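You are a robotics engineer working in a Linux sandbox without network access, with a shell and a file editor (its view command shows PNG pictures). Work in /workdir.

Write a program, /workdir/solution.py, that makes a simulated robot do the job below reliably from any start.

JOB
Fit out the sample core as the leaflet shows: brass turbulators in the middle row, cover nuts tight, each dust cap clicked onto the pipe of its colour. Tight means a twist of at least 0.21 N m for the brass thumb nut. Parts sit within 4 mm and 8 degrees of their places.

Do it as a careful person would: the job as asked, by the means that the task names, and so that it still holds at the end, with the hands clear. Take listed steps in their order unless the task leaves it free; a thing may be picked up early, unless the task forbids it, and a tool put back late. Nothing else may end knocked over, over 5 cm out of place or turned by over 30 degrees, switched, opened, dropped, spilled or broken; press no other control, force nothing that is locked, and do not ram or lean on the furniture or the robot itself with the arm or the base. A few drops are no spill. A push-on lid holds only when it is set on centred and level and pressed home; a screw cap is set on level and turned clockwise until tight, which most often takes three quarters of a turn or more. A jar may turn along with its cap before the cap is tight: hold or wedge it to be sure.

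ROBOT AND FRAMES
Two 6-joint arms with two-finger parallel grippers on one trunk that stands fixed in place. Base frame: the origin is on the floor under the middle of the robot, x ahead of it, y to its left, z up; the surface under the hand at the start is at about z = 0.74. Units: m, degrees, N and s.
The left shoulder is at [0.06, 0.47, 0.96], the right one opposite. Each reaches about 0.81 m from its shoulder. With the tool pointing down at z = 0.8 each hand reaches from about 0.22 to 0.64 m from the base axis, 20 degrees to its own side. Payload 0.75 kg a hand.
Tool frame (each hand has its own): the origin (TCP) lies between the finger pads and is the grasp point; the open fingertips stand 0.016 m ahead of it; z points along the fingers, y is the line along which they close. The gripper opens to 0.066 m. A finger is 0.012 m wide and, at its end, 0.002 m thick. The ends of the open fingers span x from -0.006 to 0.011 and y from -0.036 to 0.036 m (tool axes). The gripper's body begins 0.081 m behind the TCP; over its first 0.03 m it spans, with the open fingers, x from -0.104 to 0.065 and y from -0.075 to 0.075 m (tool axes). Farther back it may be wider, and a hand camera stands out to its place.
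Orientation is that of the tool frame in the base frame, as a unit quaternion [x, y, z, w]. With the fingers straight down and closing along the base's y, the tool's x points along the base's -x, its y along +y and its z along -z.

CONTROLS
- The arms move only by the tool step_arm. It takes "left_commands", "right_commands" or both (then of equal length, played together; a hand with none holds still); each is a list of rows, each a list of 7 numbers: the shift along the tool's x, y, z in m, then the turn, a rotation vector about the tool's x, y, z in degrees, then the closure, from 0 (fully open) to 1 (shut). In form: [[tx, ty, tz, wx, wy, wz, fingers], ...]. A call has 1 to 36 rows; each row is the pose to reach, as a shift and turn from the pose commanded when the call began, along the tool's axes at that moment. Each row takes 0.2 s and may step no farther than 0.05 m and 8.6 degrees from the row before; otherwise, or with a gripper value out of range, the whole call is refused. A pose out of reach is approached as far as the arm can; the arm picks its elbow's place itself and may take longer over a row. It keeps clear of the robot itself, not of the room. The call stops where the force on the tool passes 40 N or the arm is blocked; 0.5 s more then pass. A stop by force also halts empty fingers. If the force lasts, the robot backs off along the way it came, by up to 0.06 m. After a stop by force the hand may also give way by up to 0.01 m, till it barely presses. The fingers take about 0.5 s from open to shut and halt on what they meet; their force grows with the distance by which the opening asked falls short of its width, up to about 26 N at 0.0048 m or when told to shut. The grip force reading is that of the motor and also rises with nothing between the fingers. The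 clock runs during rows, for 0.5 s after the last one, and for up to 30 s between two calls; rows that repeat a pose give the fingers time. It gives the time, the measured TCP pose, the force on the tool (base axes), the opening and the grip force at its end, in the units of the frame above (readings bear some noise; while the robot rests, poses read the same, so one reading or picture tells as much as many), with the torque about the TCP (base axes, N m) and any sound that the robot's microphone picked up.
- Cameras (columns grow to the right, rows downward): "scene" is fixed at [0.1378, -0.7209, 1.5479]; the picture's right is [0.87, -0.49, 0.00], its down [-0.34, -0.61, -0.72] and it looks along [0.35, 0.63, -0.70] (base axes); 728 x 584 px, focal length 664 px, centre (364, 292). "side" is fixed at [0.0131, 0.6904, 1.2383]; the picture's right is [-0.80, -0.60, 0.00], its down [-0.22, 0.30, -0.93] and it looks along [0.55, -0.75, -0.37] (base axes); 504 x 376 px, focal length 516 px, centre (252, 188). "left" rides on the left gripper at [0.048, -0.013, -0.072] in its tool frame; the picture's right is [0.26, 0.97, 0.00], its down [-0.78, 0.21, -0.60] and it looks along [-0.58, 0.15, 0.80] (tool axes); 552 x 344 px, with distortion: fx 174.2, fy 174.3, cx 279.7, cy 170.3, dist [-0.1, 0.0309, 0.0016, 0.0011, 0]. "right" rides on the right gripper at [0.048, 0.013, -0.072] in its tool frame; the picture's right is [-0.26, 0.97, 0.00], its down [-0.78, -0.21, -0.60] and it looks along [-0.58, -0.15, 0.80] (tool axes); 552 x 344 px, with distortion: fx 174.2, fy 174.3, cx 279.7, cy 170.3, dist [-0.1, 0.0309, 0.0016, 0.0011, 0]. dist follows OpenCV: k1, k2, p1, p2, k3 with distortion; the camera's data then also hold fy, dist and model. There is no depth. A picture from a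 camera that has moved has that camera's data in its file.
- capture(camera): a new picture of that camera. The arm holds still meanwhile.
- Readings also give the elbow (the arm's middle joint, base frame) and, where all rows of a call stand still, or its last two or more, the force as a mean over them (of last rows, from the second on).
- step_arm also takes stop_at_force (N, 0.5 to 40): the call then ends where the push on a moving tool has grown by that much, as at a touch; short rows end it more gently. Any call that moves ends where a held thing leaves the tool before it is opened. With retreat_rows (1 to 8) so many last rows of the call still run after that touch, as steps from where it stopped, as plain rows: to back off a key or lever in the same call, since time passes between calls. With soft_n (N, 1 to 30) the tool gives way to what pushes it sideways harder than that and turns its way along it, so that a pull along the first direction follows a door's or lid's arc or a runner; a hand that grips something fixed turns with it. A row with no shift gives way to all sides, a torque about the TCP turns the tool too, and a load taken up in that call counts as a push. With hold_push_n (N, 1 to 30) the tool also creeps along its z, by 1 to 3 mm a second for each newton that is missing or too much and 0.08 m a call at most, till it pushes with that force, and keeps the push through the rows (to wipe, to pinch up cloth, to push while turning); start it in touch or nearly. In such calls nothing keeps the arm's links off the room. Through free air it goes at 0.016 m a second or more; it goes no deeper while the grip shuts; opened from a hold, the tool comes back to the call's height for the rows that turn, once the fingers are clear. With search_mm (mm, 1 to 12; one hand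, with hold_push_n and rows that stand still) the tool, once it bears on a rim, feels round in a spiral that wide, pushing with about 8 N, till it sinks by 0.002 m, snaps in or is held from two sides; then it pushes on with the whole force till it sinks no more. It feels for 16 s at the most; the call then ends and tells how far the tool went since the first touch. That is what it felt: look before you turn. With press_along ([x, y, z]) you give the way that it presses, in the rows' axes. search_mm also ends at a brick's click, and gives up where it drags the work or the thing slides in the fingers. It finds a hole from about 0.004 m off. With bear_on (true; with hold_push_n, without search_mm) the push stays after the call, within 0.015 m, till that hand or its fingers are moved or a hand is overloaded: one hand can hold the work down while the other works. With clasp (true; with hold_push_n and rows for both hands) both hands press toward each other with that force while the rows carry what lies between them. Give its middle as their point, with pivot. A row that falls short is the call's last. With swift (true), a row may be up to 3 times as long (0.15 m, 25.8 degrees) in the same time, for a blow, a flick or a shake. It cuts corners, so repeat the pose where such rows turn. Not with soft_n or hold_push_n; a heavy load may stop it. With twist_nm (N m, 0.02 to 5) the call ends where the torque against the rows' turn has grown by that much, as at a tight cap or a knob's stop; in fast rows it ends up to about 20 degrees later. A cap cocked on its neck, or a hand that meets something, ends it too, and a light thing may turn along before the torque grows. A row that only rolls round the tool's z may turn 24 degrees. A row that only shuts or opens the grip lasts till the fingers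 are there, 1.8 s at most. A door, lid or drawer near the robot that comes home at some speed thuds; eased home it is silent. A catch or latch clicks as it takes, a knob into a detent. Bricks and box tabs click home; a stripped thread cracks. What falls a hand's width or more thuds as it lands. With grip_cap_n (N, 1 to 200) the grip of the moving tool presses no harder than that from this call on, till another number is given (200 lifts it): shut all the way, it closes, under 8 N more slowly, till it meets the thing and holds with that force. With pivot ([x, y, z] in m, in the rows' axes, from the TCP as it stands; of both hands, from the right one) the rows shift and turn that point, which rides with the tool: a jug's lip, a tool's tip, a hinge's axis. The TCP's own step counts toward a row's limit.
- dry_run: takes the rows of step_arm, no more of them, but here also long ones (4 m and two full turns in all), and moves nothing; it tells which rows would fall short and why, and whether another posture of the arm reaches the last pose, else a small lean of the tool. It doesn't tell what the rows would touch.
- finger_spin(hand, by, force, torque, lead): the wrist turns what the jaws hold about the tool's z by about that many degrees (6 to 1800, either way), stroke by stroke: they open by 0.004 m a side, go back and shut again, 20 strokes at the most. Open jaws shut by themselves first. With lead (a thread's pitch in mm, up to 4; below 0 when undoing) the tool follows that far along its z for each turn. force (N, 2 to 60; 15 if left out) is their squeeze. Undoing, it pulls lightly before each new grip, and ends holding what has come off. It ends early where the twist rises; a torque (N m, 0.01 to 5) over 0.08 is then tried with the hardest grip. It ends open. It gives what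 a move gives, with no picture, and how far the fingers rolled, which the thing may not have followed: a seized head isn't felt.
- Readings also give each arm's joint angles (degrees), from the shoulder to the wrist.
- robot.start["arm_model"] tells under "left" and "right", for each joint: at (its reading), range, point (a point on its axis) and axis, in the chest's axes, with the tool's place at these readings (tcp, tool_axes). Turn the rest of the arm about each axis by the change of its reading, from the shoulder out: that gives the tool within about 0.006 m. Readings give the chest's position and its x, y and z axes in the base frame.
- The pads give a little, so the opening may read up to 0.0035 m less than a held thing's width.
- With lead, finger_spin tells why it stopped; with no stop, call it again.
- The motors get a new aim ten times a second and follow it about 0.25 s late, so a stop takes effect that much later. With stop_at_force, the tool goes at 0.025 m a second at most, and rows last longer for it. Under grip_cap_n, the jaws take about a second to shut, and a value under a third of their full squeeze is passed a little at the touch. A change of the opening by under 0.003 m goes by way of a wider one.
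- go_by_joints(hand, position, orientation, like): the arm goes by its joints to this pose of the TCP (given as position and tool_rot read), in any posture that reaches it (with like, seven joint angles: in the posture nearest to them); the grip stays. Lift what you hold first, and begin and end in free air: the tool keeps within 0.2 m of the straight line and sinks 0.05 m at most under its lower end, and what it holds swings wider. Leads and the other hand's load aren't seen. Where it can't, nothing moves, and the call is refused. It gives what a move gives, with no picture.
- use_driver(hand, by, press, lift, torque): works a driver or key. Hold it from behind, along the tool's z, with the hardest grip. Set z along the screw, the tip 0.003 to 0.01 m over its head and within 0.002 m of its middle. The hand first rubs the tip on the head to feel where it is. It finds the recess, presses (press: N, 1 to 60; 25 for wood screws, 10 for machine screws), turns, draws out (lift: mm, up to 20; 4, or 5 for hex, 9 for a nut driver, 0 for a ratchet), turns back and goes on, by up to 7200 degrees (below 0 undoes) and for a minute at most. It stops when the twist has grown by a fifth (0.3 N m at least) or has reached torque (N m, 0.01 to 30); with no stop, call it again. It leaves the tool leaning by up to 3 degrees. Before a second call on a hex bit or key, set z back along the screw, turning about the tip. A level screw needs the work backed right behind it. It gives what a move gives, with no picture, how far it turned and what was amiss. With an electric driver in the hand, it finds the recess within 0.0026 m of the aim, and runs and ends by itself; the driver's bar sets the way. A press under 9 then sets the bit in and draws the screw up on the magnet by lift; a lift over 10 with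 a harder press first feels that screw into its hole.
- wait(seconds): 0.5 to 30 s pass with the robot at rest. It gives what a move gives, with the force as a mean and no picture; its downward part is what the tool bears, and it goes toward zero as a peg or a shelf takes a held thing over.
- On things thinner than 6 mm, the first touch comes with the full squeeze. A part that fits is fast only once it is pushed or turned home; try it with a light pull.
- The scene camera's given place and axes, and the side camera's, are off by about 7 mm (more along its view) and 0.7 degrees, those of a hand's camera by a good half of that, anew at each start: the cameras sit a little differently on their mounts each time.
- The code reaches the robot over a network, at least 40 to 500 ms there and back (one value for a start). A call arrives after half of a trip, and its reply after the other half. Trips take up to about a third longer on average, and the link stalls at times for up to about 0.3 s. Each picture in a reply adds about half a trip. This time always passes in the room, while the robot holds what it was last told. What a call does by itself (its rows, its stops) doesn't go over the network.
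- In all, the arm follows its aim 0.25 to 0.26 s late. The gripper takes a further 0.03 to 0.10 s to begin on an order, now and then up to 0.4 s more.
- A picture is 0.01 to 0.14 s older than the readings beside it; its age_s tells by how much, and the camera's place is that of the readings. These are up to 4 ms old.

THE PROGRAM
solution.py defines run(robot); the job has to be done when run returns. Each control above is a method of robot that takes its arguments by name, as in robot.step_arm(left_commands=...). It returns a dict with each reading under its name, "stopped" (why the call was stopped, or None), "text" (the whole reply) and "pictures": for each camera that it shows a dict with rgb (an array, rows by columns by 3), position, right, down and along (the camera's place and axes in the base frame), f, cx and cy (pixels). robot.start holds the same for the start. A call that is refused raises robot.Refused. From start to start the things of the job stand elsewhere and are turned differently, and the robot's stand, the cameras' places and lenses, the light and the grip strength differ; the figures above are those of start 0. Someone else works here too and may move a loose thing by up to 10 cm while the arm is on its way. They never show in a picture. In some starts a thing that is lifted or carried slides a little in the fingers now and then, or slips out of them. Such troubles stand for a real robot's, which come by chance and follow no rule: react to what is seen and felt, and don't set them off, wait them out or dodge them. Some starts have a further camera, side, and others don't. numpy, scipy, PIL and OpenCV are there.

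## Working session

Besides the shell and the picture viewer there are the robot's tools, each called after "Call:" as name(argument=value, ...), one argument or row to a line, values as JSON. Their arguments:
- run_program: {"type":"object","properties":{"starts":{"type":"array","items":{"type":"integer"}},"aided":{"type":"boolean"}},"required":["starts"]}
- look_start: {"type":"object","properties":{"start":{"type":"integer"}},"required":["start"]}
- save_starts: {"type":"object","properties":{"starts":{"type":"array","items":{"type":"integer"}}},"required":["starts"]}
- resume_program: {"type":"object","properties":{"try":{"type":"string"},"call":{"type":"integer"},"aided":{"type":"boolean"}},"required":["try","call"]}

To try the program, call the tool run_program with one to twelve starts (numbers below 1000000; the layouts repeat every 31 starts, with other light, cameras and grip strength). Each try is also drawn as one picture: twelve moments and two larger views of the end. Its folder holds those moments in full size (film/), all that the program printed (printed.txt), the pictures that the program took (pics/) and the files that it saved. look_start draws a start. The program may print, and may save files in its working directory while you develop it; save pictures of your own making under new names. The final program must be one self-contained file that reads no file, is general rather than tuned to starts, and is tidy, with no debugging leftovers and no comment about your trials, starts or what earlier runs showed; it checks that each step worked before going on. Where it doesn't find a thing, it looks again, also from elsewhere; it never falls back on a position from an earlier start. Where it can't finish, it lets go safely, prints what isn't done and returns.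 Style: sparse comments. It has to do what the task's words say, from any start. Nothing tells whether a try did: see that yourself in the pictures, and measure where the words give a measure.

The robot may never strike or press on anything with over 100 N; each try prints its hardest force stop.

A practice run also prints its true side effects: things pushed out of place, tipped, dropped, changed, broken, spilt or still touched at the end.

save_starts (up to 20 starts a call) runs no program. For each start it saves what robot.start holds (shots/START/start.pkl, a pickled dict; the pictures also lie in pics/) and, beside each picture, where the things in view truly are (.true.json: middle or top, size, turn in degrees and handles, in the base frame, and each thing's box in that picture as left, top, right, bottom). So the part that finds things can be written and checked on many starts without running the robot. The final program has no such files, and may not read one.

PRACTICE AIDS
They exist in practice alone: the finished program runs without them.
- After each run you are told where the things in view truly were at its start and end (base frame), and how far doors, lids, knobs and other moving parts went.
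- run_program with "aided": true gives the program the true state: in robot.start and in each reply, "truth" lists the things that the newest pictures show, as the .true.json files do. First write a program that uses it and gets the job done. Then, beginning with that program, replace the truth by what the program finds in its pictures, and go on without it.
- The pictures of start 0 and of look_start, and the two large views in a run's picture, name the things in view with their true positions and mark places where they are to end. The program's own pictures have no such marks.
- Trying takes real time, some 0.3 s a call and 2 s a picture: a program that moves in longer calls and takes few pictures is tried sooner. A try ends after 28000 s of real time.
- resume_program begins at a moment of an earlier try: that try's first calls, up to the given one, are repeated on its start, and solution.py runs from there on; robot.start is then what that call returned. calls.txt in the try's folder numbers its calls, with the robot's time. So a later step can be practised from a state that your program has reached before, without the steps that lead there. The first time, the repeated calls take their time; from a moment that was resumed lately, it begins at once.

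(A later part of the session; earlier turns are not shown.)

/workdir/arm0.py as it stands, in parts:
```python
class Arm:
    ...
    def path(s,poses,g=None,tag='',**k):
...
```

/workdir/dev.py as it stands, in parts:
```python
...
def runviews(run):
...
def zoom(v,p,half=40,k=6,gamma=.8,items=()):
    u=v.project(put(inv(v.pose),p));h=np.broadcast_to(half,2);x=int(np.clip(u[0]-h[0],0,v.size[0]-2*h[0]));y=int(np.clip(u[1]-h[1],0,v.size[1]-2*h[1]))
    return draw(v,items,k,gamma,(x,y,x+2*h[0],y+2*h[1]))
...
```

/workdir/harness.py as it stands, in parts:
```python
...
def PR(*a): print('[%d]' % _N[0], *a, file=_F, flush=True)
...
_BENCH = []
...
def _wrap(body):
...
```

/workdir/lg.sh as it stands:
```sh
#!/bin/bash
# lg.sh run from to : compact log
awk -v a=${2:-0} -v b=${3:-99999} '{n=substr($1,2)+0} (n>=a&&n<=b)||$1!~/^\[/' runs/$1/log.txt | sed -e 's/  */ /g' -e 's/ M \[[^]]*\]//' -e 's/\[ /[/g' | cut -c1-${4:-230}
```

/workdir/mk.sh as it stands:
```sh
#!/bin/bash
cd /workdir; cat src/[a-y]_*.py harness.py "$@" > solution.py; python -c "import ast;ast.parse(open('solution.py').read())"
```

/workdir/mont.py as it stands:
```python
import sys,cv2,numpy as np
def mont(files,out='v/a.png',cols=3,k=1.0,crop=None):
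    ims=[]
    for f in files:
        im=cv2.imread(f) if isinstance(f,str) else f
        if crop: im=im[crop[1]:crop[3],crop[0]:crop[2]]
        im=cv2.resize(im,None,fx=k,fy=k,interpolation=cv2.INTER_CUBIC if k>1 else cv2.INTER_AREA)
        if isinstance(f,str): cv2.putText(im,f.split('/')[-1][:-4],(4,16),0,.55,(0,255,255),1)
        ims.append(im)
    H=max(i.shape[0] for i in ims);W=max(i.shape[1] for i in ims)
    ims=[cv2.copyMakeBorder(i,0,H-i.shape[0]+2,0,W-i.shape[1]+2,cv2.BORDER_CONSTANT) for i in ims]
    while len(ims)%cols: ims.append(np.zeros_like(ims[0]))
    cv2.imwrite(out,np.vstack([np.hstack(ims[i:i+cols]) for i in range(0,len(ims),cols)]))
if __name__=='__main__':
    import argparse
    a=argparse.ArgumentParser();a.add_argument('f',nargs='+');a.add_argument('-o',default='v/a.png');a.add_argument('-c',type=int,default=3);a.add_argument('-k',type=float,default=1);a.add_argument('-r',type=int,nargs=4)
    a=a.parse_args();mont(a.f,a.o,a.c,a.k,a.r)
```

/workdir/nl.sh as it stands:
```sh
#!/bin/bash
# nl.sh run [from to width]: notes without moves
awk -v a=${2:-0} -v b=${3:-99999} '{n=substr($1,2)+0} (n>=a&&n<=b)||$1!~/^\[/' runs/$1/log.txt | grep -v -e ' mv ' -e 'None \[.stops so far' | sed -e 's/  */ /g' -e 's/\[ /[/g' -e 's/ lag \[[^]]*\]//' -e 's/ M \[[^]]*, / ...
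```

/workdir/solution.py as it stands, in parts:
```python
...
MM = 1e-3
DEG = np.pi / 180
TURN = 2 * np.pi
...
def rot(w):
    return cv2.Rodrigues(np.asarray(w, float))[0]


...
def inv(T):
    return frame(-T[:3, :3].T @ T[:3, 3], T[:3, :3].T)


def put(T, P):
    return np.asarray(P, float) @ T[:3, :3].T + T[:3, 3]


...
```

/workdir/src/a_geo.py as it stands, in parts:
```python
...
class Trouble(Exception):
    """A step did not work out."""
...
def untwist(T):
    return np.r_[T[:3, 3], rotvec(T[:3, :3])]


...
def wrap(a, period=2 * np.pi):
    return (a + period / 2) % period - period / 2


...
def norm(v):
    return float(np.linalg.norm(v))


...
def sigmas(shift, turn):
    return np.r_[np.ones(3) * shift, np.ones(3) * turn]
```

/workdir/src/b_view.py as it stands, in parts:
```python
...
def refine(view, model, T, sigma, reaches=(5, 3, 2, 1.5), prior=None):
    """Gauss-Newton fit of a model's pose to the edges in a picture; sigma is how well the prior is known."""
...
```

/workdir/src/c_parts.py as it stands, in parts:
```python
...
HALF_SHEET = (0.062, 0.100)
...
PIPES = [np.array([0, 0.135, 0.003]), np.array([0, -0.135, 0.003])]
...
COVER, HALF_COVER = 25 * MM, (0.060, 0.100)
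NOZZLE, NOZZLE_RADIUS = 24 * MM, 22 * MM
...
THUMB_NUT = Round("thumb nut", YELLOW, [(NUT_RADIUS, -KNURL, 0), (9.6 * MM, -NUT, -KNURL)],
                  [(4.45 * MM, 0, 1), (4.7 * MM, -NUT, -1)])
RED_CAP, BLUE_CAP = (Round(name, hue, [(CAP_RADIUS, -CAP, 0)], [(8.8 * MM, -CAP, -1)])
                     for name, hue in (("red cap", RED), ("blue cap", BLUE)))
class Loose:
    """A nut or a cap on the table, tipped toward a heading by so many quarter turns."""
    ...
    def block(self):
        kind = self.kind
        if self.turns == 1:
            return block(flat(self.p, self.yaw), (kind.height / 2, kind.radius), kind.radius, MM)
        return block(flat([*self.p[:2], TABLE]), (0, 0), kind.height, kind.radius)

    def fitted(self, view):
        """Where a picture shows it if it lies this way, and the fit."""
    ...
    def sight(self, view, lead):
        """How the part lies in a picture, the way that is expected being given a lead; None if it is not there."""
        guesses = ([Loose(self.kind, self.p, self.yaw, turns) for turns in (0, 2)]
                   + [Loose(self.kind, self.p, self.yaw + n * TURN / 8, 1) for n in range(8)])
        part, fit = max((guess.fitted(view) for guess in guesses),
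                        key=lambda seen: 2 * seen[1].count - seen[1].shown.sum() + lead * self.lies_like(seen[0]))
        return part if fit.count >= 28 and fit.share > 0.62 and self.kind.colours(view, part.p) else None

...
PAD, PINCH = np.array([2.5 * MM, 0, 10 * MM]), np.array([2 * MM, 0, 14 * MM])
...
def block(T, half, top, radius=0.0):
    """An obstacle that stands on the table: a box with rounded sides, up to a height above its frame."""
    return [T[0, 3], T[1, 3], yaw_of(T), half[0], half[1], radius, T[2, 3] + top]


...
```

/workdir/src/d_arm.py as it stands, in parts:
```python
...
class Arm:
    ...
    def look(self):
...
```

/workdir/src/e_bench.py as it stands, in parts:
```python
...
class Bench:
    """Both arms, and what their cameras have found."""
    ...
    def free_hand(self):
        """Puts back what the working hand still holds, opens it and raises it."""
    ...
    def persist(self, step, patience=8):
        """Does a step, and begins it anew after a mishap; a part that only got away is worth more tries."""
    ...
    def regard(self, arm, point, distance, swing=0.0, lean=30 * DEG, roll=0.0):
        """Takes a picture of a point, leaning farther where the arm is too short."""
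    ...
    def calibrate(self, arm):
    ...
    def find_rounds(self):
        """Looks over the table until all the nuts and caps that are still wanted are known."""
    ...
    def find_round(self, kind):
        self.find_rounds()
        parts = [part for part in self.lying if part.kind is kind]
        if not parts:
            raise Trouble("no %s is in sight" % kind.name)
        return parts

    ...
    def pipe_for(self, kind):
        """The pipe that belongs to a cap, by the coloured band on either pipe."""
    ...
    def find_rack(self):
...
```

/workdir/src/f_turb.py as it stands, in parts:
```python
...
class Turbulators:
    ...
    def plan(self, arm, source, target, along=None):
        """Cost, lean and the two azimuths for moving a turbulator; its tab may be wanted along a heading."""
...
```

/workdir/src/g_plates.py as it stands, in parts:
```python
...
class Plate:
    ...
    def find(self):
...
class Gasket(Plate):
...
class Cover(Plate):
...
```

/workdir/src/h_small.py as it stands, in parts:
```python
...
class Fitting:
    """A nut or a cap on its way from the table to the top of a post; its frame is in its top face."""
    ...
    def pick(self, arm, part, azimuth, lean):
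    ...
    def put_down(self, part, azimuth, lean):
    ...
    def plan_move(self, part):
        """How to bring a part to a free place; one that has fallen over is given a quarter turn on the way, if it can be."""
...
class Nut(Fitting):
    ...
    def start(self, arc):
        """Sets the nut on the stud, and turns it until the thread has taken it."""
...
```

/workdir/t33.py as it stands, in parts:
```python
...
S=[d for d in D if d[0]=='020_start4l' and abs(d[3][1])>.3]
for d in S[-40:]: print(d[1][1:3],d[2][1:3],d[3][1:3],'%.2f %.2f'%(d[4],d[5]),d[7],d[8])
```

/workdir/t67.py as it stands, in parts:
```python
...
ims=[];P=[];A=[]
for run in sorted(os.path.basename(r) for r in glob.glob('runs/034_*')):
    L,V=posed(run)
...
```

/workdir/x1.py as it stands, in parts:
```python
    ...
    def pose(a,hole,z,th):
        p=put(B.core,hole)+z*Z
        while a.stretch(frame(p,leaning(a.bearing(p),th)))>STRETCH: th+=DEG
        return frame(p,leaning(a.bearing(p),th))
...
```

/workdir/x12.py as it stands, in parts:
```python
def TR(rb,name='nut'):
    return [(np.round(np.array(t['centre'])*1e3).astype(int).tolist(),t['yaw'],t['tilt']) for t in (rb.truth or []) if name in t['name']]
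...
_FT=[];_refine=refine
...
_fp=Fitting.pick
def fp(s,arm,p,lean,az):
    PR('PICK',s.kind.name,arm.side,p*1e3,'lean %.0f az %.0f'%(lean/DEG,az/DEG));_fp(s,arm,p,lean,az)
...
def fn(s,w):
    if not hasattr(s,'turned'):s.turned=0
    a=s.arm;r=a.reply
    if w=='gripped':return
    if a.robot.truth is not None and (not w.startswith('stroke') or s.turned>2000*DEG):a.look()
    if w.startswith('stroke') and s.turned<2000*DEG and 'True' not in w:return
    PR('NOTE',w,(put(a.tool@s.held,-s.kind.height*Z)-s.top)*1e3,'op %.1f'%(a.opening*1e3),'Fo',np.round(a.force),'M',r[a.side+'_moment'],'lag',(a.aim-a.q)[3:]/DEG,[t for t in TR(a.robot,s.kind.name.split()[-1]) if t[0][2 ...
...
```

```bash
cd /workdir; python - <<'E'
s=open('x12.py').read()
a=s.index('def fp(');b=s.index('_fa=')
s=s[:a]+'''def fp(s,arm,p,az,lean):
    PR('PICK',s.kind.name,arm.side,p.p*1e3,'t%d yaw %.0f lean %.0f az %.0f'%(p.turns,p.yaw/DEG,lean/DEG,az/DEG));_fp(s,arm,p,az,lean)
Fitting.pick=fp
_fh=Fitting.hover
def fh(s,g):
    h=s.held;v=_fh(s,g);_LOG[-1].update(held=s.held,name=s.kind.name);PR('HOVER',g[:3,3]*1e3,untwist(inv(h)@s.held)/sigmas(MM,DEG),[(f.count,round(f.share,2)) for f in _FT[-2:]]);return v
Fitting.hover=fh
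_pd=Fitting.put_down
def pd(s,p,az,lean):
    PR('PUT',p.p*1e3,'t%d yaw %.0f lean %.0f az %.0f'%(p.turns,wrap(p.yaw)/DEG,lean/DEG,az/DEG));_pd(s,p,az,lean)
Fitting.put_down=pd
_sg=Loose.sight
def sg(s,v,lead):
    r=_sg(s,v,lead);_LOG[-1].setdefault('sights',[]).append((s.kind.name,s.p,s.yaw,s.turns,lead))
    PR('SIGHT',s.kind.name,s.p[:2]*1e3,'d %.2f'%norm(v.pose[:3,3]-s.p),np.array([2*f.count-f.shown.sum() for f in _FT[-10:]]),r and 't%d yaw %.0f %s'%(r.turns,r.yaw/DEG,(r.p-s.p)[:2]*1e3),[t for t in TR(_BENCH[-1].robot,s.kind.name.split()[-1]) if norm(np.array(t[0][:2])-s.p[:2]*1e3)<30]);return r
Loose.sight=sg
_fhd=Bench.free_hand
def fhd(s):
    import sys;PR('TROUBLE',repr(sys.exc_info()[1]));_fhd(s)
Bench.free_hand=fhd
'''+s[b:]
s=s.replace("    if not hasattr(s,'turned'):s.turned=0\n","").replace("s.turned>2000*DEG","(s.turned or 0)>2000*DEG")
open('x12.py','w').write(s)
E
cat > x19.py <<'E'
def body(robot):
    B=Bench(robot);L,R=B.arms
    B.calibrate(R);B.calibrate(L);B.find_rack()
    G=Gasket(B);G.find();B.standing.append(block(G.T,HALF_SHEET,0));C=Cover(B);C.find();B.standing+=[block(C.T,HALF_COVER,0),block(C.T,(0,0),NOZZLE,NOZZLE_RADIUS)]
    B.find_rounds()
    PR('PIPE',B.pipe_for(RED_CAP))
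    rng=np.random.default_rng(int(robot.start['left_position'][0]*1e4))
    W=Fitting.ways_to_move
    def worse(s,part,righting):
        if righting:yield from W(s,part,True);return
        for azimuth in part.yaw+np.arange(4)*TURN/4 if part.turns==1 else AZIMUTHS:
            for lean,after in[(BACKWARD,FORWARD),(FORWARD,BACKWARD)]:
                x,y,z=np.rint(rot((lean-after)*Y)@rot(-azimuth*Z)@part.T[:3,2]).astype(int)
                if 1-z>part.turns:yield azimuth,lean,after,np.arctan2(y,x),1-z
    def move(F,part):
        cost,*plan=F.plan_move(part);PR('COST %.1f'%cost)
        if cost==np.inf:raise Trouble('no plan')
        F.pick(plan[0],*plan[1]);F.put_down(*plan[2]);F.arm.look();PR('  truth',TR(robot,F.kind.name.split()[-1]));return plan[2][0]
    for kind in(RED_CAP,THUMB_NUT,BLUE_CAP):
        F=Fitting(B,kind,PIPES[0]);F.depth=10.5*MM if kind is THUMB_NUT else 9*MM
        def right():
            while True:
                part=max(B.find_round(kind),key=lambda p:(p.turns,p is B.lying[-1]))
                if not part.turns:return
                move(F,part)
        try:
            part=B.find_round(kind)[0];Fitting.ways_to_move=worse
            for n in range(2):
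                part=move(F,part)
                for a in B.arms:
                    v=B.regard(a,part.p,.27,lean=14*DEG);Loose(kind,part.p).sight(v,18)
                if kind is BLUE_CAP:break
            Fitting.ways_to_move=W
            B.persist(right)
        except Trouble as e:PR('FAILED',e);Fitting.ways_to_move=W;B.free_hand()
run=_wrap(body)
E
./mk.sh x12.py x19.py
```

```text
(no output)
```

Call:
run_program(
  starts=[1,2],
  aided=true,
)

```text
start 1: the program ran to its end; ended at 279 s after 157 calls; force stops 0; side effects: none; picture: runs/035_start1/film.png
truly, at the start (base frame, m): steel turbulator middle [0.524, 0.37, 0.786], turned -126.0 degrees; steel turbulator middle [0.488, 0.299, 0.786], turned -117.0 degrees; steel turbulator middle [0.565, 0.349, 0.786], turned -108.0 degrees; steel turbulator middle [0.547, 0.314, 0.786], turned -126.0 degrees; steel turbulator middle [0.588, 0.293, 0.786], turned -117.0 degrees; steel turbulator middle [0.569, 0.257, 0.786], turned -108.0 degrees; steel turbulator middle [0.647, 0.307, 0.786], turned -126.0 degrees; steel turbulator middle [0.629, 0.272, 0.786], turned -117.0 degrees; brass turbulator middle [0.506, 0.335, 0.786], turned -108.0 degrees; brass turbulator middle [0.528, 0.278, 0.786], turned -126.0 degrees; brass turbulator middle [0.606, 0.328, 0.786], turned -117.0 degrees; header gasket middle [0.491, -0.239, 0.757], turned -97.0 degrees; header cover middle [0.691, -0.302, 0.765], turned -101.0 degrees; brass thumb nut middle [0.435, 0.08, 0.747], turned -119.0 degrees; brass thumb nut middle [0.474, 0.023, 0.747], turned -140.0 degrees; red dust cap middle [0.388, -0.009, 0.748], turned -151.0 degrees
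truly, at the end (base frame, m): steel turbulator middle [0.524, 0.37, 0.786], turned -126.0 degrees; steel turbulator middle [0.488, 0.299, 0.786], turned -117.0 degrees; steel turbulator middle [0.565, 0.349, 0.786], turned -108.0 degrees; steel turbulator middle [0.547, 0.314, 0.786], turned -126.0 degrees; steel turbulator middle [0.588, 0.293, 0.786], turned -117.0 degrees; steel turbulator middle [0.569, 0.257, 0.786], turned -108.0 degrees; steel turbulator middle [0.647, 0.307, 0.786], turned -126.0 degrees; steel turbulator middle [0.629, 0.272, 0.786], turned -117.0 degrees; brass turbulator middle [0.506, 0.335, 0.786], turned -108.0 degrees; brass turbulator middle [0.528, 0.278, 0.786], turned -126.0 degrees; brass turbulator middle [0.606, 0.328, 0.786], turned -117.0 degrees; header gasket middle [0.491, -0.239, 0.757], turned -97.0 degrees; header cover middle [0.691, -0.302, 0.765], turned -101.0 degrees; brass thumb nut middle [0.357, 0.088, 0.747], turned -41.0 degrees; brass thumb nut middle [0.474, 0.023, 0.747], turned -140.0 degrees; red dust cap middle [0.329, -0.023, 0.752], turned -20.0 degrees

start 2: the program ran to its end; ended at 315 s after 157 calls; force stops 0; side effects: none; picture: runs/035_start2/film.png
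truly, at the start (base frame, m): steel turbulator middle [0.369, 0.243, 0.786], turned -122.0 degrees; steel turbulator middle [0.338, 0.169, 0.786], turned -113.0 degrees; steel turbulator middle [0.411, 0.226, 0.786], turned -104.0 degrees; steel turbulator middle [0.396, 0.189, 0.786], turned -122.0 degrees; steel turbulator middle [0.438, 0.171, 0.786], turned -113.0 degrees; steel turbulator middle [0.423, 0.134, 0.786], turned -104.0 degrees; steel turbulator middle [0.496, 0.19, 0.786], turned -122.0 degrees; steel turbulator middle [0.481, 0.153, 0.786], turned -113.0 degrees; brass turbulator middle [0.353, 0.206, 0.786], turned -104.0 degrees; brass turbulator middle [0.38, 0.152, 0.786], turned -122.0 degrees; brass turbulator middle [0.454, 0.208, 0.786], turned -113.0 degrees; header gasket middle [0.44, -0.384, 0.757], turned -103.0 degrees; header cover middle [0.645, -0.34, 0.765], turned -80.0 degrees; brass thumb nut middle [0.37, -0.039, 0.747], turned -110.0 degrees; brass thumb nut middle [0.407, -0.144, 0.747], turned -46.0 degrees; red dust cap middle [0.396, 0.021, 0.748], turned -54.0 degrees
truly, at the end (base frame, m): steel turbulator middle [0.369, 0.243, 0.786], turned -122.0 degrees; steel turbulator middle [0.338, 0.169, 0.786], turned -113.0 degrees; steel turbulator middle [0.411, 0.226, 0.786], turned -104.0 degrees; steel turbulator middle [0.396, 0.189, 0.786], turned -122.0 degrees; steel turbulator middle [0.438, 0.171, 0.786], turned -113.0 degrees; steel turbulator middle [0.423, 0.134, 0.786], turned -104.0 degrees; steel turbulator middle [0.496, 0.19, 0.786], turned -122.0 degrees; steel turbulator middle [0.481, 0.153, 0.786], turned -113.0 degrees; brass turbulator middle [0.353, 0.206, 0.786], turned -104.0 degrees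; brass turbulator middle [0.38, 0.152, 0.786], turned -122.0 degrees; brass turbulator middle [0.454, 0.208, 0.786], turned -113.0 degrees; header gasket middle [0.44, -0.384, 0.757], turned -103.0 degrees; header cover middle [0.645, -0.34, 0.765], turned -80.0 degrees; brass thumb nut middle [0.37, -0.039, 0.747], turned -110.0 degrees; brass thumb nut middle [0.414, 0.039, 0.754], turned 110.0 degrees; red dust cap middle [0.332, 0.038, 0.752], turned -161.0 degrees
```

```bash
cd /workdir; ./nl.sh 035_start1 0 999 190 | grep -v APPEARS; echo; ./nl.sh 035_start2 0 999 190 | grep -v APPEARS
```

```text
[55] SIGHT thumb nut [436.01 88.07] d 0.31 [60 34 20 25 35 23 9 18 21 20] t0 yaw 0 [-0.78 -3.83] [([435, 80, 747], -119.0, 0)]
[55] SIGHT thumb nut [476.01 30.07] d 0.29 [55 39 27 24 27 17 11 19 24 15] t0 yaw -0 [-1.62 -1.41] [([474, 23, 747], -140.0, 0)]
[55] SIGHT red cap [388.01 -3.93] d 0.25 [47 31 -7 13 7 -7 -3 13 9 -3] t0 yaw 0 [0.28 -0.91] [([388, -9, 748], -151.0, 0)]
[55] SIGHT blue cap [482.01 152.07] d 0.36 [47 33 31 37 29 19 33 45 21 35] t0 yaw -0 [-2.08 -3.49] []
[55] SIGHT blue cap [630.01 -97.93] d 0.35 [-23 -3 -9 -15 -5 -5 1 1 -5 -3] None []
[57] PIPE [0. 0.14 0. ]
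[57] COST 11.4
[57] PICK red cap left [388.29 -4.84 748.5 ] t0 yaw 0 lean 54 az 0
[60] SIGHT red cap [388.29 -4.84] d 0.11 [47 31 -31 -35 -23 -13 3 -23 -14 -31] t0 yaw 0 [-0.26 -0.57] [([388, -9, 748], -151.0, 0)]
[68] PUT [330. -20. 751.2] t1 yaw 70 lean -36 az 70
[70] HOVER [334.43 -9.58 757.51] [1.57 0.01 0.24 -0.05 1.51 0. ] [(26, 0.9), (27, 0.9)]
[77] truth [([329, -23, 752], -20.0, 90)]
[79] SIGHT red cap [330. -20.] d 0.27 [3 -15 5 37 23 5 11 37 25 9] t1 yaw 65 [0.42 0.3 ] [([329, -23, 752], -20.0, 90)]
[82] SIGHT red cap [330. -20.] d 0.26 [23 11 21 57 61 -13 23 11 47 -13] t1 yaw 74 [0.13 0.96] [([329, -23, 752], -20.0, 90)]
[82] COST 22.6
[82] PICK red cap right [330. -20. 751.2] t1 yaw 70 lean 54 az 70
[84] SIGHT red cap [330. -20.] d 0.10 [-31 -25 7 -21 -15 -23 11 -11 -23 -49] None [([329, -23, 752], -20.0, 90)]
[84] FAILED the red cap is not as it was seen
[84] TROUBLE Slipped('the red cap is not as it was seen')
[88] SIGHT red cap [332.01 -15.93] d 0.25 [1 -15 5 29 29 -5 11 28 30 17] t1 yaw -108 [-2.53 -3.55] [([329, -23, 752], -20.0, 90)]
[88] SIGHT blue cap [628.01 -97.93] d 0.35 [-27 -45 -25 -15 -9 -25 1 -15 -11 -5] None []
[88] COST 11.4
[88] PICK thumb nut left [435.23 84.24 749.75] t0 yaw 0 lean 54 az 0
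[91] SIGHT thumb nut [435.23 84.24] d 0.11 [45 -43 -25 -45 -28 -45 -45 -55 -44 -27] t0 yaw -0 [-0.44 -0.94] [([435, 80, 747], -119.0, 0)]
[99] PUT [330. 80. 753.8] t1 yaw 20 lean -36 az 20
[101] HOVER [338.43 81.7 760.1 ] [7.52 -0.44 -0.94 -0.33 -1.67 -0.03] [(25, 0.71), (33, 0.92)]
[108] truth [([357, 88, 747], -41.0, 180), ([474, 23, 747], -140.0, 0)]
[110] SIGHT thumb nut [330. 80.] d 0.27 [-65 -65 -54 -57 -55 -70 -56 -56 -71 -71] None [([357, 88, 747], -41.0, 180)]
[113] SIGHT thumb nut [330. 80.] d 0.27 [-65 -65 -54 -71 -63 -49 -55 -69 -61 -43] None [([357, 88, 747], -41.0, 180)]
[113] COST inf
[113] FAILED no plan
[113] TROUBLE Trouble('no plan')
[115] COST 11.4
[115] PICK blue cap left [479.93 148.57 748.5 ] t0 yaw -0 lean 54 az 0
[118] SIGHT blue cap [479.93 148.57] d 0.11 [47 31 -13 -43 -15 -19 -1 -23 -15 -31] t0 yaw -0 [0.85 -2.15] []
[124] PUT [410. -20. 751.2] t1 yaw 70 lean -36 az 70
[126] HOVER [415.41 -6.56 756.84] [2.3 0.1 -0.27 -0. 2.63 -0. ] [(26, 0.84), (28, 0.85)]
[133] truth [([329, -23, 752], -20.0, 90)]
[135] SIGHT blue cap [410. -20.] d 0.27 [3 -13 5 41 31 3 13 41 43 7] t1 yaw -113 [2.56 -1.13] []
[138] SIGHT blue cap [410. -20.] d 0.26 [19 7 29 53 49 13 27 27 45 9] t1 yaw 69 [2.08 -0.7 ] []
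[138] COST 1.7
[138] PICK blue cap left [410. -20. 751.2] t1 yaw 70 lean -36 az 70
[141] SIGHT blue cap [410. -20.] d 0.14 [-11 -23 45 -28 -27 -33 45 -8 -21 45] t1 yaw 69 [2.7 -0.33] []
[147] PUT [410. -20. 748.5] t0 yaw -100 lean 54 az 260
[150] HOVER [410.7 -12.09 757.13] [-1.13 -0.11 -0.77 -0.01 -1.49 0. ] [(26, 0.96), (15, 0.54)]
[157] truth [([329, -23, 752], -20.0, 90)]

[55] SIGHT thumb nut [412.58 -138.37] d 0.27 [53 39 13 16 7 3 16 19 7 2] t0 yaw -0 [-3.48 -2.27] [([407, -144, 747], -46.0, 0)]
[55] SIGHT thumb nut [372.58 -32.37] d 0.30 [55 40 19 18 10 25 9 30 24 24] t0 yaw 0 [-1.42 -2.92] [([370, -39, 747], -110.0, 0)]
[55] SIGHT thumb nut [578.58 125.63] d 0.49 [-45 -29 -21 -41 -35 -27 -32 -39 -29 -38] None []
[55] SIGHT blue cap [324.58 -110.37] d 0.25 [47 31 -13 5 7 -5 -7 5 13 -7] t0 yaw 0 [-1.47 -1.54] []
[55] SIGHT blue cap [580.58 -200.37] d 0.37 [-25 -7 -27 -13 -11 -5 -1 -6 -11 -7] None []
[57] SIGHT blue cap [576.3 -175.88] d 0.38 [-17 -39 -1 -19 -3 -3 1 3 -13 -5] None []
[60] SIGHT thumb nut [505.24 249.62] d 0.35 [-23 -33 -7 -42 -39 -18 -27 -46 -23 -20] None []
[60] SIGHT thumb nut [523.24 89.62] d 0.33 [-32 -24 -51 -45 -29 -39 -37 -29 -31 -46] None []
[60] SIGHT red cap [397.24 23.62] d 0.27 [47 31 9 13 -1 21 17 3 1 13] t0 yaw 0 [-0.42 0.69] [([396, 21, 748], -54.0, 0)]
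[60] SIGHT red cap [573.24 65.62] d 0.36 [-15 -43 -10 -4 -7 1 14 -7 -13 -38] None []
[62] PIPE [0. 0.14 0. ]
[62] COST 11.4
[62] PICK red cap right [396.82 24.31 748.5 ] t0 yaw 0 lean 54 az 0
[65] SIGHT red cap [396.82 24.31] d 0.11 [25 9 -23 -41 -13 -25 -1 -23 -17 -33] t0 yaw 0 [-1.98 0.12] [([396, 21, 748], -54.0, 0)]
[72] PUT [330. 40. 751.2] t1 yaw -70 lean -36 az 290
[74] HOVER [336.7 27.61 757.36] [4.58 0.6 -1.5 -0.17 0.46 0.02] [(16, 0.5), (27, 0.82)]
[81] truth [([332, 38, 752], -161.0, 90)]
[84] SIGHT red cap [330. 40.] d 0.28 [25 9 29 -13 43 17 27 -5 43 49] t1 yaw -67 [2.76 1.15] [([332, 38, 752], -161.0, 90)]
[87] SIGHT red cap [330. 40.] d 0.27 [1 -21 11 13 39 31 15 15 39 43] t1 yaw -66 [1.87 0.96] [([332, 38, 752], -161.0, 90)]
[87] COST inf
[87] FAILED no plan
[87] TROUBLE Trouble('no plan')
[89] COST 11.4
[89] PICK thumb nut right [409.1 -140.64 749.75] t0 yaw -0 lean 54 az 30
[91] SIGHT thumb nut [409.1 -140.64] d 0.11 [44 -53 -39 -53 -32 -49 -47 -33 -28 -43] t0 yaw 0 [-1.23 -0.09] [([407, -144, 747], -46.0, 0)]
[97] PUT [410. 40. 753.8] t1 yaw -160 lean -36 az 200
[99] HOVER [400.35 35.84 759.34] [1.91 0.2 -0.7 0.08 1.48 0. ] [(34, 0.94), (34, 0.94)]
[106] truth [([370, -39, 747], -110.0, 0), ([414, 39, 754], 110.0, 90)]
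[110] SIGHT thumb nut [410. 40.] d 0.28 [-17 -7 6 -2 -12 11 54 39 -9 -22] t1 yaw -162 [3.51 1.78] [([414, 39, 754], 110.0, 90)]
[113] SIGHT thumb nut [410. 40.] d 0.27 [-3 -5 19 17 -8 13 41 18 8 -29] t1 yaw -160 [1.23 1.55] [([414, 39, 754], 110.0, 90)]
[113] COST inf
[113] FAILED no plan
[113] TROUBLE Trouble('no plan')
[115] COST 11.4
[115] PICK blue cap right [323.11 -111.91 748.5 ] t0 yaw 0 lean 54 az 70
[117] SIGHT blue cap [323.11 -111.91] d 0.11 [47 29 -33 -15 -43 -19 -3 -17 1 -7] t0 yaw 0 [-1.07 -0.41] []
[125] PUT [330. -120. 751.2] t1 yaw 120 lean -36 az 120
[127] HOVER [323.68 -108.33 757.99] [0.59 -0.23 -1.04 -0.02 1.93 0. ] [(25, 0.83), (27, 0.9)]
[134] truth [([332, 38, 752], -161.0, 90)]
[137] SIGHT blue cap [330. -120.] d 0.28 [37 23 15 9 43 43 11 9 33 35] t0 yaw -0 [0.99 1.14] []
[140] SIGHT blue cap [330. -120.] d 0.27 [-7 -7 -5 -5 41 43 -1 15 37 43] t1 yaw 121 [1.12 2.25] []
[140] COST 1.7
[140] PICK blue cap right [330. -120. 751.2] t1 yaw 120 lean -36 az 120
[142] SIGHT blue cap [330. -120.] d 0.14 [-5 -23 44 -5 -15 -32 44 44 -5 -12] t1 yaw 119 [-0.24 2.22] []
[148] PUT [330. -120. 748.5] t0 yaw 70 lean 54 az 70
[150] HOVER [327.46 -126.82 756.37] [-0.13 -0.03 -0.22 -0. 0.39 0. ] [(25, 1.0), (25, 0.96)]
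[157] truth [([332, 38, 752], -161.0, 90)]
```

```bash
cd /workdir; cat > t71.py <<'E'
from dev import *
KINDS={k.name:k for k in(THUMB_NUT,RED_CAP,BLUE_CAP)}
def show(run,ns,lead=None):
    L,V=runviews(run);ims=[]
    for v in V:
        if v.n not in ns:continue
        if 'held' in v.log and v.log.get('name') in KINDS:
            T=inv(v.mount)@v.log['held'];ims.append(zoom(v,(v.pose@T)[:3,3],50,3.6,items=[(KINDS[v.log['name']].model,T)]))
        for name,p,yaw,turns,ld in v.log.get('sights',[])[:1]:
            P=Loose(KINDS[name],p,yaw,turns);G=[Loose(P.kind,p,yaw,t) for t in(0,2)]+[Loose(P.kind,p,yaw+n*TURN/8,1) for n in range(8)]
            part,fit=max((g.fitted(v) for g in G),key=lambda s:2*s[1].count-s[1].shown.sum())
            h=50 if norm(v.pose[:3,3]-p)<.2 else 25;ims.append(zoom(v,p,h,180/h,items=[(P.kind.model,fit.T)]))
    return ims
if __name__=='__main__':
    mont(show('035_start1',(60,70,79,82,84,91,101,141,150))+show('035_start2',(65,74,84,87,137,142)),cols=5)
E
python t71.py; ./lg.sh 035_start1 91 108 200
```

```text
[91] SIGHT thumb nut [435.23 84.24] d 0.11 [45 -43 -25 -45 -28 -45 -45 -55 -44 -27] t0 yaw -0 [-0.44 -0.94] [([435, 80, 747], -119.0, 0)]
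[92] mv l 3 [428.31 83.66 788.52] q [61. 43. 98. -80. 45. 127.] lag [-0.18 -0.3 -0.48 -0.82 -0.05 0.95] F [-3.7 4.3 3.2] op 42.4 0.1 t 158.6 
[93] mv l 4 [427.44 83.72 775.09] q [61. 45. 97. -82. 46. 130.] lag [0.03 -0.29 -0.71 -0.54 0.15 0.32] F [-2.8 5.1 1.7] op 42.4 0.2 t 160.0 
[94] mv l 3 [428.26 82.63 766.01] q [61. 46. 97. -83. 46. 131.] lag [-0.24 -0.34 -0.56 -0.56 0.14 0.38] F [-3.1 5.7 2.5] op 42.4 0.0 t 161.2 
[95] mv l 3 [428.99 84.3 761.15] q [61. 47. 97. -84. 46. 132.] lag [-0.12 -0.14 -0.91 0.02 0.14 -0.1 ] F [-2.7 3.8 3.9] op 42.4 0.1 t 162.5 
[96] mv l 2 [428.58 84. 758.33] q [61. 47. 96. -84. 45. 133.] lag [0.19 -0.23 -1.01 0.53 0.16 -0.76] F [-3. 5.6 3.3] op 42.4 0.0 t 163.5 
[97] mv l 2 [428.47 83.31 758.25] q [61. 47. 96. -83. 45. 132.] lag [0.23 -0.2 -0.74 -0.23 0.18 -0.12] F [-3.2 5.1 3.6] op 42.4 0.1 t 164.6 
[98] mv l 5 [428.5 82.06 758.25] q [61. 48. 96. -84. 45. 132.] lag [0.15 -0.32 -0.69 0.28 0.17 -0.31] F [-1.5 2.2 2.4] op 26.8 30.8 t 166.4 
[99] mv l 4 [427.39 80.62 794.19] q [61. 42. 97. -80. 46. 126.] lag [0.05 -2.8 0.01 0.38 0.15 -0.47] F [3.8 -5.4 -5.3] op 26.8 31.3 t 167.8 
[99] PUT [330. 80. 753.8] t1 yaw 20 lean -36 az 20
[100] mv l 18 [341.35 81.69 786.31] q [41. 50. 72. 35. 78. 48.] lag [0.02 -0.34 -0.06 0.28 0.02 0.04] F [1.5 -0.3 1.7] op 26.8 30.5 t 174.0 
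[101] HOVER [338.43 81.7 760.1 ] [7.52 -0.44 -0.94 -0.33 -1.67 -0.03] [(25, 0.71), (33, 0.92)]
[102] mv l 2 [339.41 82.46 781.04] q [41. 50. 72. 35. 78. 48.] lag [0.26 -0.61 0.17 0.38 0.02 -0.13] F [-1.4 1.9 2. ] op 26.8 30.7 t 175.2 
[103] mv l 2 [338.16 83.11 775.68] q [41. 51. 72. 35. 78. 48.] lag [-0.05 -0.55 -0.4 0.47 -0.23 -0.32] F [-5.3 4.9 2.3] op 26.8 31.4 t 176.3 
[104] mv l 2 [338.51 82.94 770.59] q [41. 52. 72. 35. 78. 48.] lag [-0.07 -0.65 -0.17 0.59 -0.68 -0.72] F [-5.6 5.2 1.8] op 26.8 30.6 t 177.3 
[105] mv l 2 [339.72 81.71 767.49] q [41. 52. 72. 35. 77. 47.] lag [-0.08 -0.5 0.28 0.52 -0.42 -0.41] F [0.8 -1.4 1.8] op 26.8 31.1 t 178.4 
[106] mv l 3 [339.19 81.92 766.2 ] q [41. 52. 72. 35. 77. 47.] lag [-0.09 -0.57 0.1 0.44 -0.22 -0.01] F [-0.7 -0.3 2. ] op 41.8 0.0 t 179.8 
[107] mv l 6 [341.34 81.68 805.21] q [41. 47. 73. 35. 79. 49.] lag [-0.02 -2.48 -0.53 0.04 0.87 0.42] F [6.3 -6.2 -4.2] op 41.8 0.2 t 181.7 
[108] truth [([357, 88, 747], -41.0, 180), ([474, 23, 747], -140.0, 0)]
```

View /workdir/v/a.png

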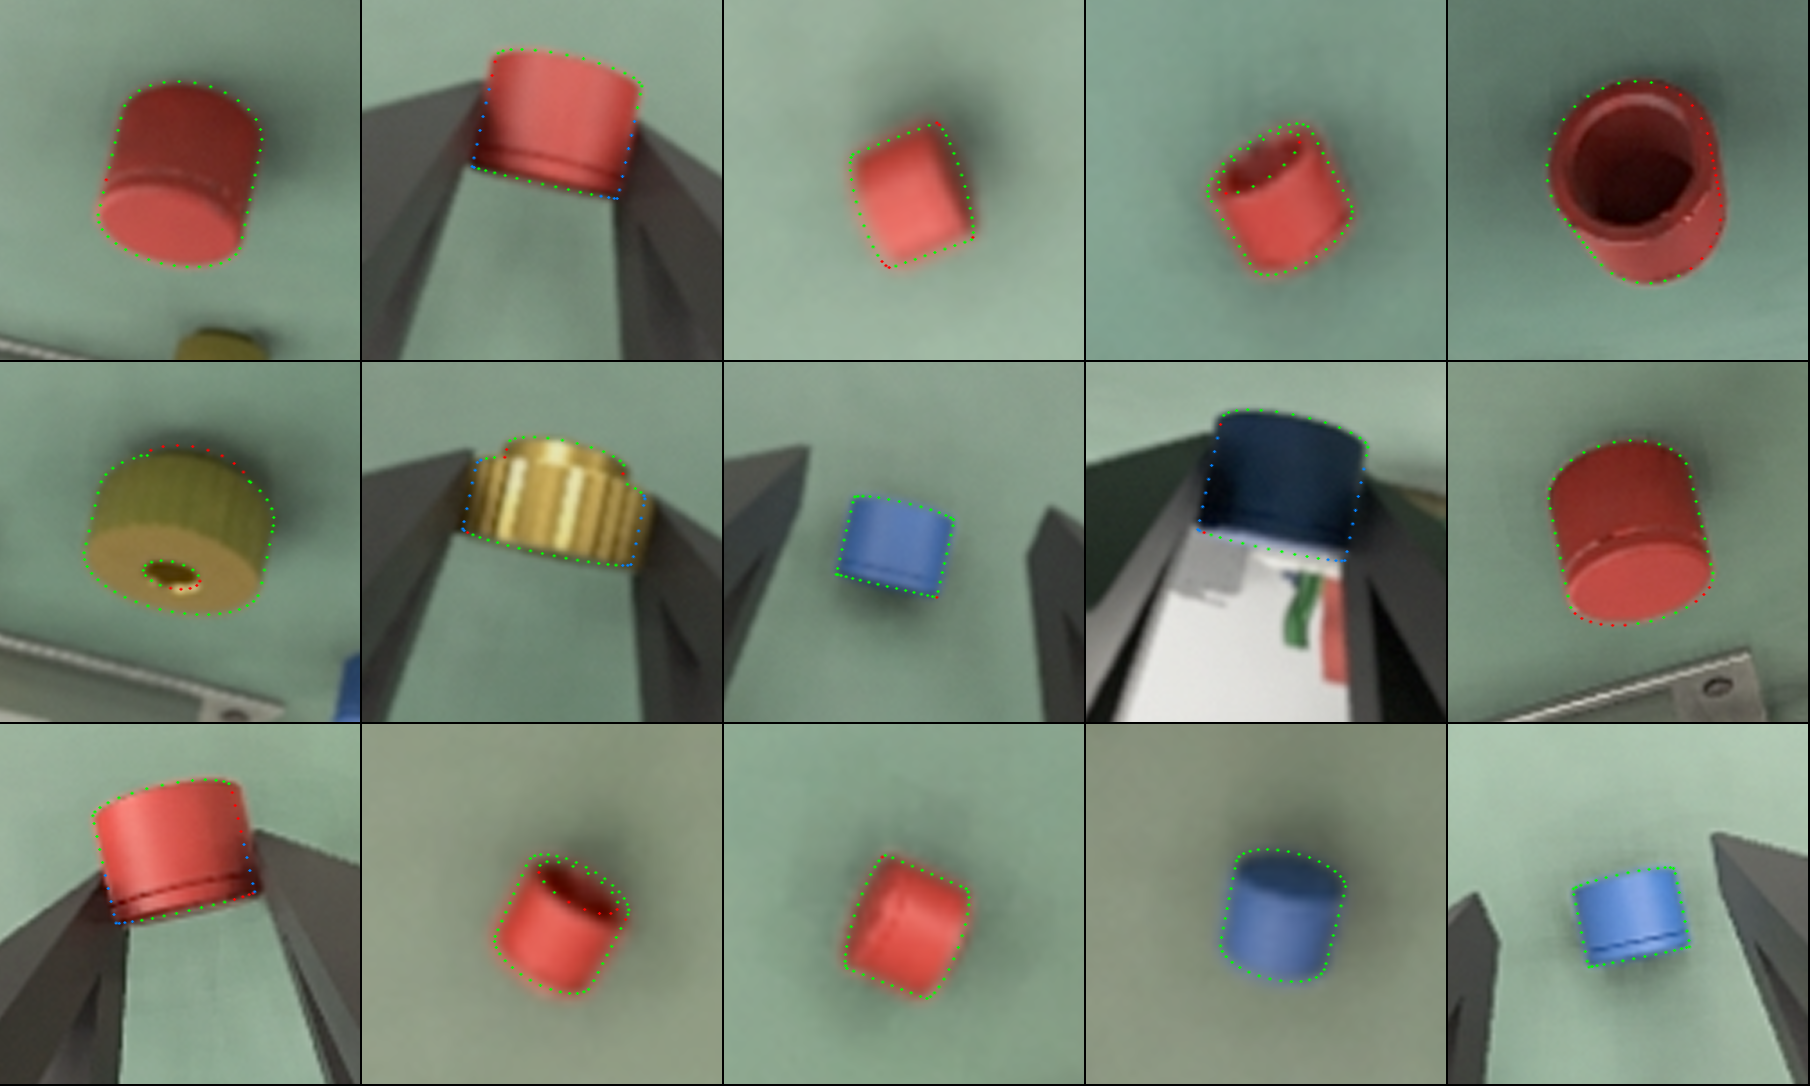

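```bash
cd /workdir; cat > t72.py <<'E'
from t71 import *
ims=[];D=[]
for run in ['035_start1','035_start2']+sorted(os.path.basename(r) for r in glob.glob('runs/034_*')):
    L,V=runviews(run)
    for v in V:
        if 'held' in v.log and v.log.get('name') in KINDS:
            k=KINDS[v.log['name']];h=v.log['held'];T=inv(v.mount)@h;lean=np.degrees(np.arccos(-h[2,2]))
            sigma=np.r_[2*MM,.4*MM,2*MM,.5*DEG,2*DEG,1e-3]
            v.hidden[:]=0
            f=refine(v,k.model,T,sigma*(2,1,2,1,1,1));h2=v.mount@f.T
            pad=put(inv(h),PAD)*1e3;pad2=put(inv(h2),PAD)*1e3
            print(run[4:],v.n,k.name[:3],v.side[0],'%.0f'%lean,pad,pad2,f.count,'%.2f %.2f'%(f.share,f.rms),'sd x %.1f'%(1e3*f.cov[0,0]**.5))
            if len(ims)<15 and(lean>45 or len(ims)%2):ims.append(zoom(v,(v.pose@T)[:3,3],50,3.6,items=[(k.model,f.T)]))
mont(ims,cols=5)
E
python t72.py | sed -e 's/  */ /g' -e 's/\[ /[/g'
```

```text
start1 70 red l 56 [-1.12 -0.61 -5.36] [-1.61 -0.61 -5.29] 40 0.85 0.34 sd x 0.8
start1 101 thu l 52 [-7.3 -0.82 -3.5 ] [-4.87 -1.1 -4.08] 49 0.89 0.41 sd x 0.9
start1 126 blu l 57 [-1.25 -0.59 -1.71] [-2.01 -0.74 -1.54] 36 0.77 0.37 sd x 1.0
start1 150 blu l 53 [-0.34 -0.57 -6.99] [-0.03 -0.45 -7.09] 34 0.72 0.32 sd x 1.1
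start2 74 red r 55 [-4.13 1.46 -0.99] [-4.18 1.36 -1. ] 32 0.68 0.40 sd x 1.2
start2 99 thu r 56 [-0.79 0.39 -1.98] [-0.4 0.24 -2.05] 48 0.84 0.40 sd x 0.9
start2 127 blu r 56 [-0.68 -0.1 -2.12] [-0.6 -0.04 -2.17] 39 0.83 0.33 sd x 0.9
start2 150 blu r 54 [-0.47 0.08 -8.32] [-0.55 0.06 -8.27] 31 0.70 0.32 sd x 0.9
start0 371 thu r 6 [0.67 0.02 -4.28] [0.58 0.03 -4.13] 60 0.92 0.37 sd x 0.3
start0 545 red l 24 [-2.22 -0.29 -3.32] [-2.51 -0.34 -3.08] 42 0.89 0.31 sd x 0.4
start0 574 blu r 40 [0.11 0. -1.87] [0.26 0.03 -1.96] 38 0.81 0.32 sd x 0.6
start1 341 thu r 48 [1.62 -0.08 -4.41] [1.04 -0.06 -4.57] 40 0.73 0.40 sd x 0.8
start1 499 thu l 35 [-0.31 0.01 -4. ] [-0.69 -0.04 -3.86] 64 0.91 0.38 sd x 0.5
start1 643 red l 22 [-0.3 -0.21 -3.84] [-0.45 -0.21 -3.71] 41 0.87 0.31 sd x 0.4
start1 680 blu l 6 [-0.57 -0.04 -5.44] [-0.57 -0.07 -5.43] 41 0.87 0.30 sd x 0.5
start1 698 blu r 31 [0.53 -0.03 -3.65] [0.49 -0.03 -3.62] 41 0.87 0.36 sd x 0.4
start10 354 thu r 45 [1.67 -0.12 -4.2 ] [1.22 -0.04 -4.13] 63 0.91 0.36 sd x 0.6
start10 514 thu l 36 [1.2 0.15 -3.75] [0.93 0.15 -3.64] 64 0.93 0.36 sd x 0.6
start10 666 red l 22 [-0.21 0.16 -2.82] [-0.26 0.21 -2.72] 40 0.85 0.35 sd x 0.5
start10 700 blu r 28 [0.37 0.13 -3.31] [0.14 0.15 -3.11] 41 0.87 0.29 sd x 0.4
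start13 355 thu r 5 [-0.97 0.02 -3.96] [-1.03 0.1 -3.85] 58 0.89 0.33 sd x 0.3
start13 487 thu l 48 [-0.75 0.14 -3.33] [-1.07 0.08 -3.59] 46 0.84 0.40 sd x 1.0
start13 637 red l 43 [-0.04 0.12 -0.85] [-0.12 0.1 -0.82] 39 0.83 0.25 sd x 0.7
start13 731 blu r 9 [-1.22 0.13 -2.69] [-1.45 0.18 -2.48] 44 0.94 0.30 sd x 0.5
start16 366 thu r 5 [0.98 -0.09 -5.21] [0.98 -0.12 -5.17] 57 0.88 0.33 sd x 0.3
start16 500 thu l 45 [-0.12 0.03 -3.62] [-0.94 -0.07 -3.57] 50 0.94 0.37 sd x 0.6
start16 651 red l 25 [-1.2 -0.24 -1.59] [-1.57 -0.25 -1.29] 41 0.87 0.34 sd x 0.4
start16 686 blu r 31 [-0.78 0.03 -3.16] [-0.86 0.06 -3.12] 40 0.85 0.33 sd x 0.4
start17 347 thu r 36 [0.9 -0.24 -4.31] [0.72 -0.24 -4.23] 66 0.94 0.44 sd x 0.6
start17 496 thu l 14 [0.15 -0.22 -5.21] [0.07 -0.24 -5.12] 63 0.97 0.33 sd x 0.3
start17 641 red l 12 [-1.49 -0.32 -3.78] [-1.66 -0.32 -3.57] 40 0.85 0.28 sd x 0.5
start17 681 blu r 18 [-0.92 0.12 -3.25] [-1.15 0.15 -3.05] 43 0.91 0.31 sd x 0.5
start23 371 thu r 5 [1.2 -0.06 -5.34] [1.14 -0.1 -5.29] 59 0.91 0.30 sd x 0.2
start23 505 thu l 45 [-0.38 0.07 -6.29] [-1.26 -0.14 -6.31] 48 0.91 0.41 sd x 0.9
start23 658 red l 24 [-1.79 -0.27 -2.46] [-1.96 -0.35 -2.34] 42 0.89 0.36 sd x 0.5
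start23 697 blu r 34 [-0.44 -0.06 -3.62] [-0.5 -0.08 -3.59] 38 0.81 0.34 sd x 0.5
start24 413 thu r 6 [0.6 -0.01 -4.73] [0.54 -0.04 -4.61] 60 0.92 0.33 sd x 0.3
start24 546 thu r 35 [-0.01 -0.13 -4.71] [-1.12 0.01 -4.3 ] 59 0.84 0.34 sd x 0.7
start24 703 red r 9 [-1.42 0.04 -3.95] [-1.73 0.08 -3.59] 40 0.85 0.25 sd x 0.5
start24 722 red l 33 [-0.6 0.17 -4.33] [-0.7 0.18 -4.26] 37 0.79 0.31 sd x 0.5
start24 756 blu r 12 [-1.55 0.13 -4.82] [-1.76 0.12 -4.65] 40 0.85 0.33 sd x 0.5
start25 360 thu r 11 [0.39 0.15 -3.35] [0.17 0.26 -3.03] 59 0.91 0.32 sd x 0.3
start25 523 red l 15 [-0.53 -0.28 -3.11] [-0.74 -0.3 -2.96] 40 0.85 0.28 sd x 0.5
start25 574 blu r 56 [-0.28 0.03 -3.37] [1.13 0.13 -3.57] 37 0.79 0.35 sd x 1.2
start30 460 thu r 33 [1.47 -0.23 -2.95] [1.39 -0.27 -2.91] 65 0.90 0.36 sd x 0.5
start30 633 red l 34 [0.29 -0.11 -3.35] [0.15 -0.13 -3.29] 39 0.83 0.25 sd x 0.4
start30 668 blu r 21 [-0.86 0.01 -3.98] [-1.01 0.02 -3.86] 44 0.94 0.27 sd x 0.4
start4 370 thu r 50 [0.46 0.02 -5.16] [-0.32 0.03 -5.3 ] 43 0.78 0.36 sd x 0.9
start4 560 thu l 45 [0.66 0.25 -3.78] [-0.25 0.19 -3.64] 64 0.93 0.39 sd x 0.7
start4 739 red l 40 [0.19 0.07 -2.29] [0.22 0.13 -2.31] 40 0.85 0.29 sd x 0.7
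start4 772 blu r 40 [0.52 0.03 -2.56] [0.86 0.04 -2.77] 40 0.85 0.31 sd x 0.6
```

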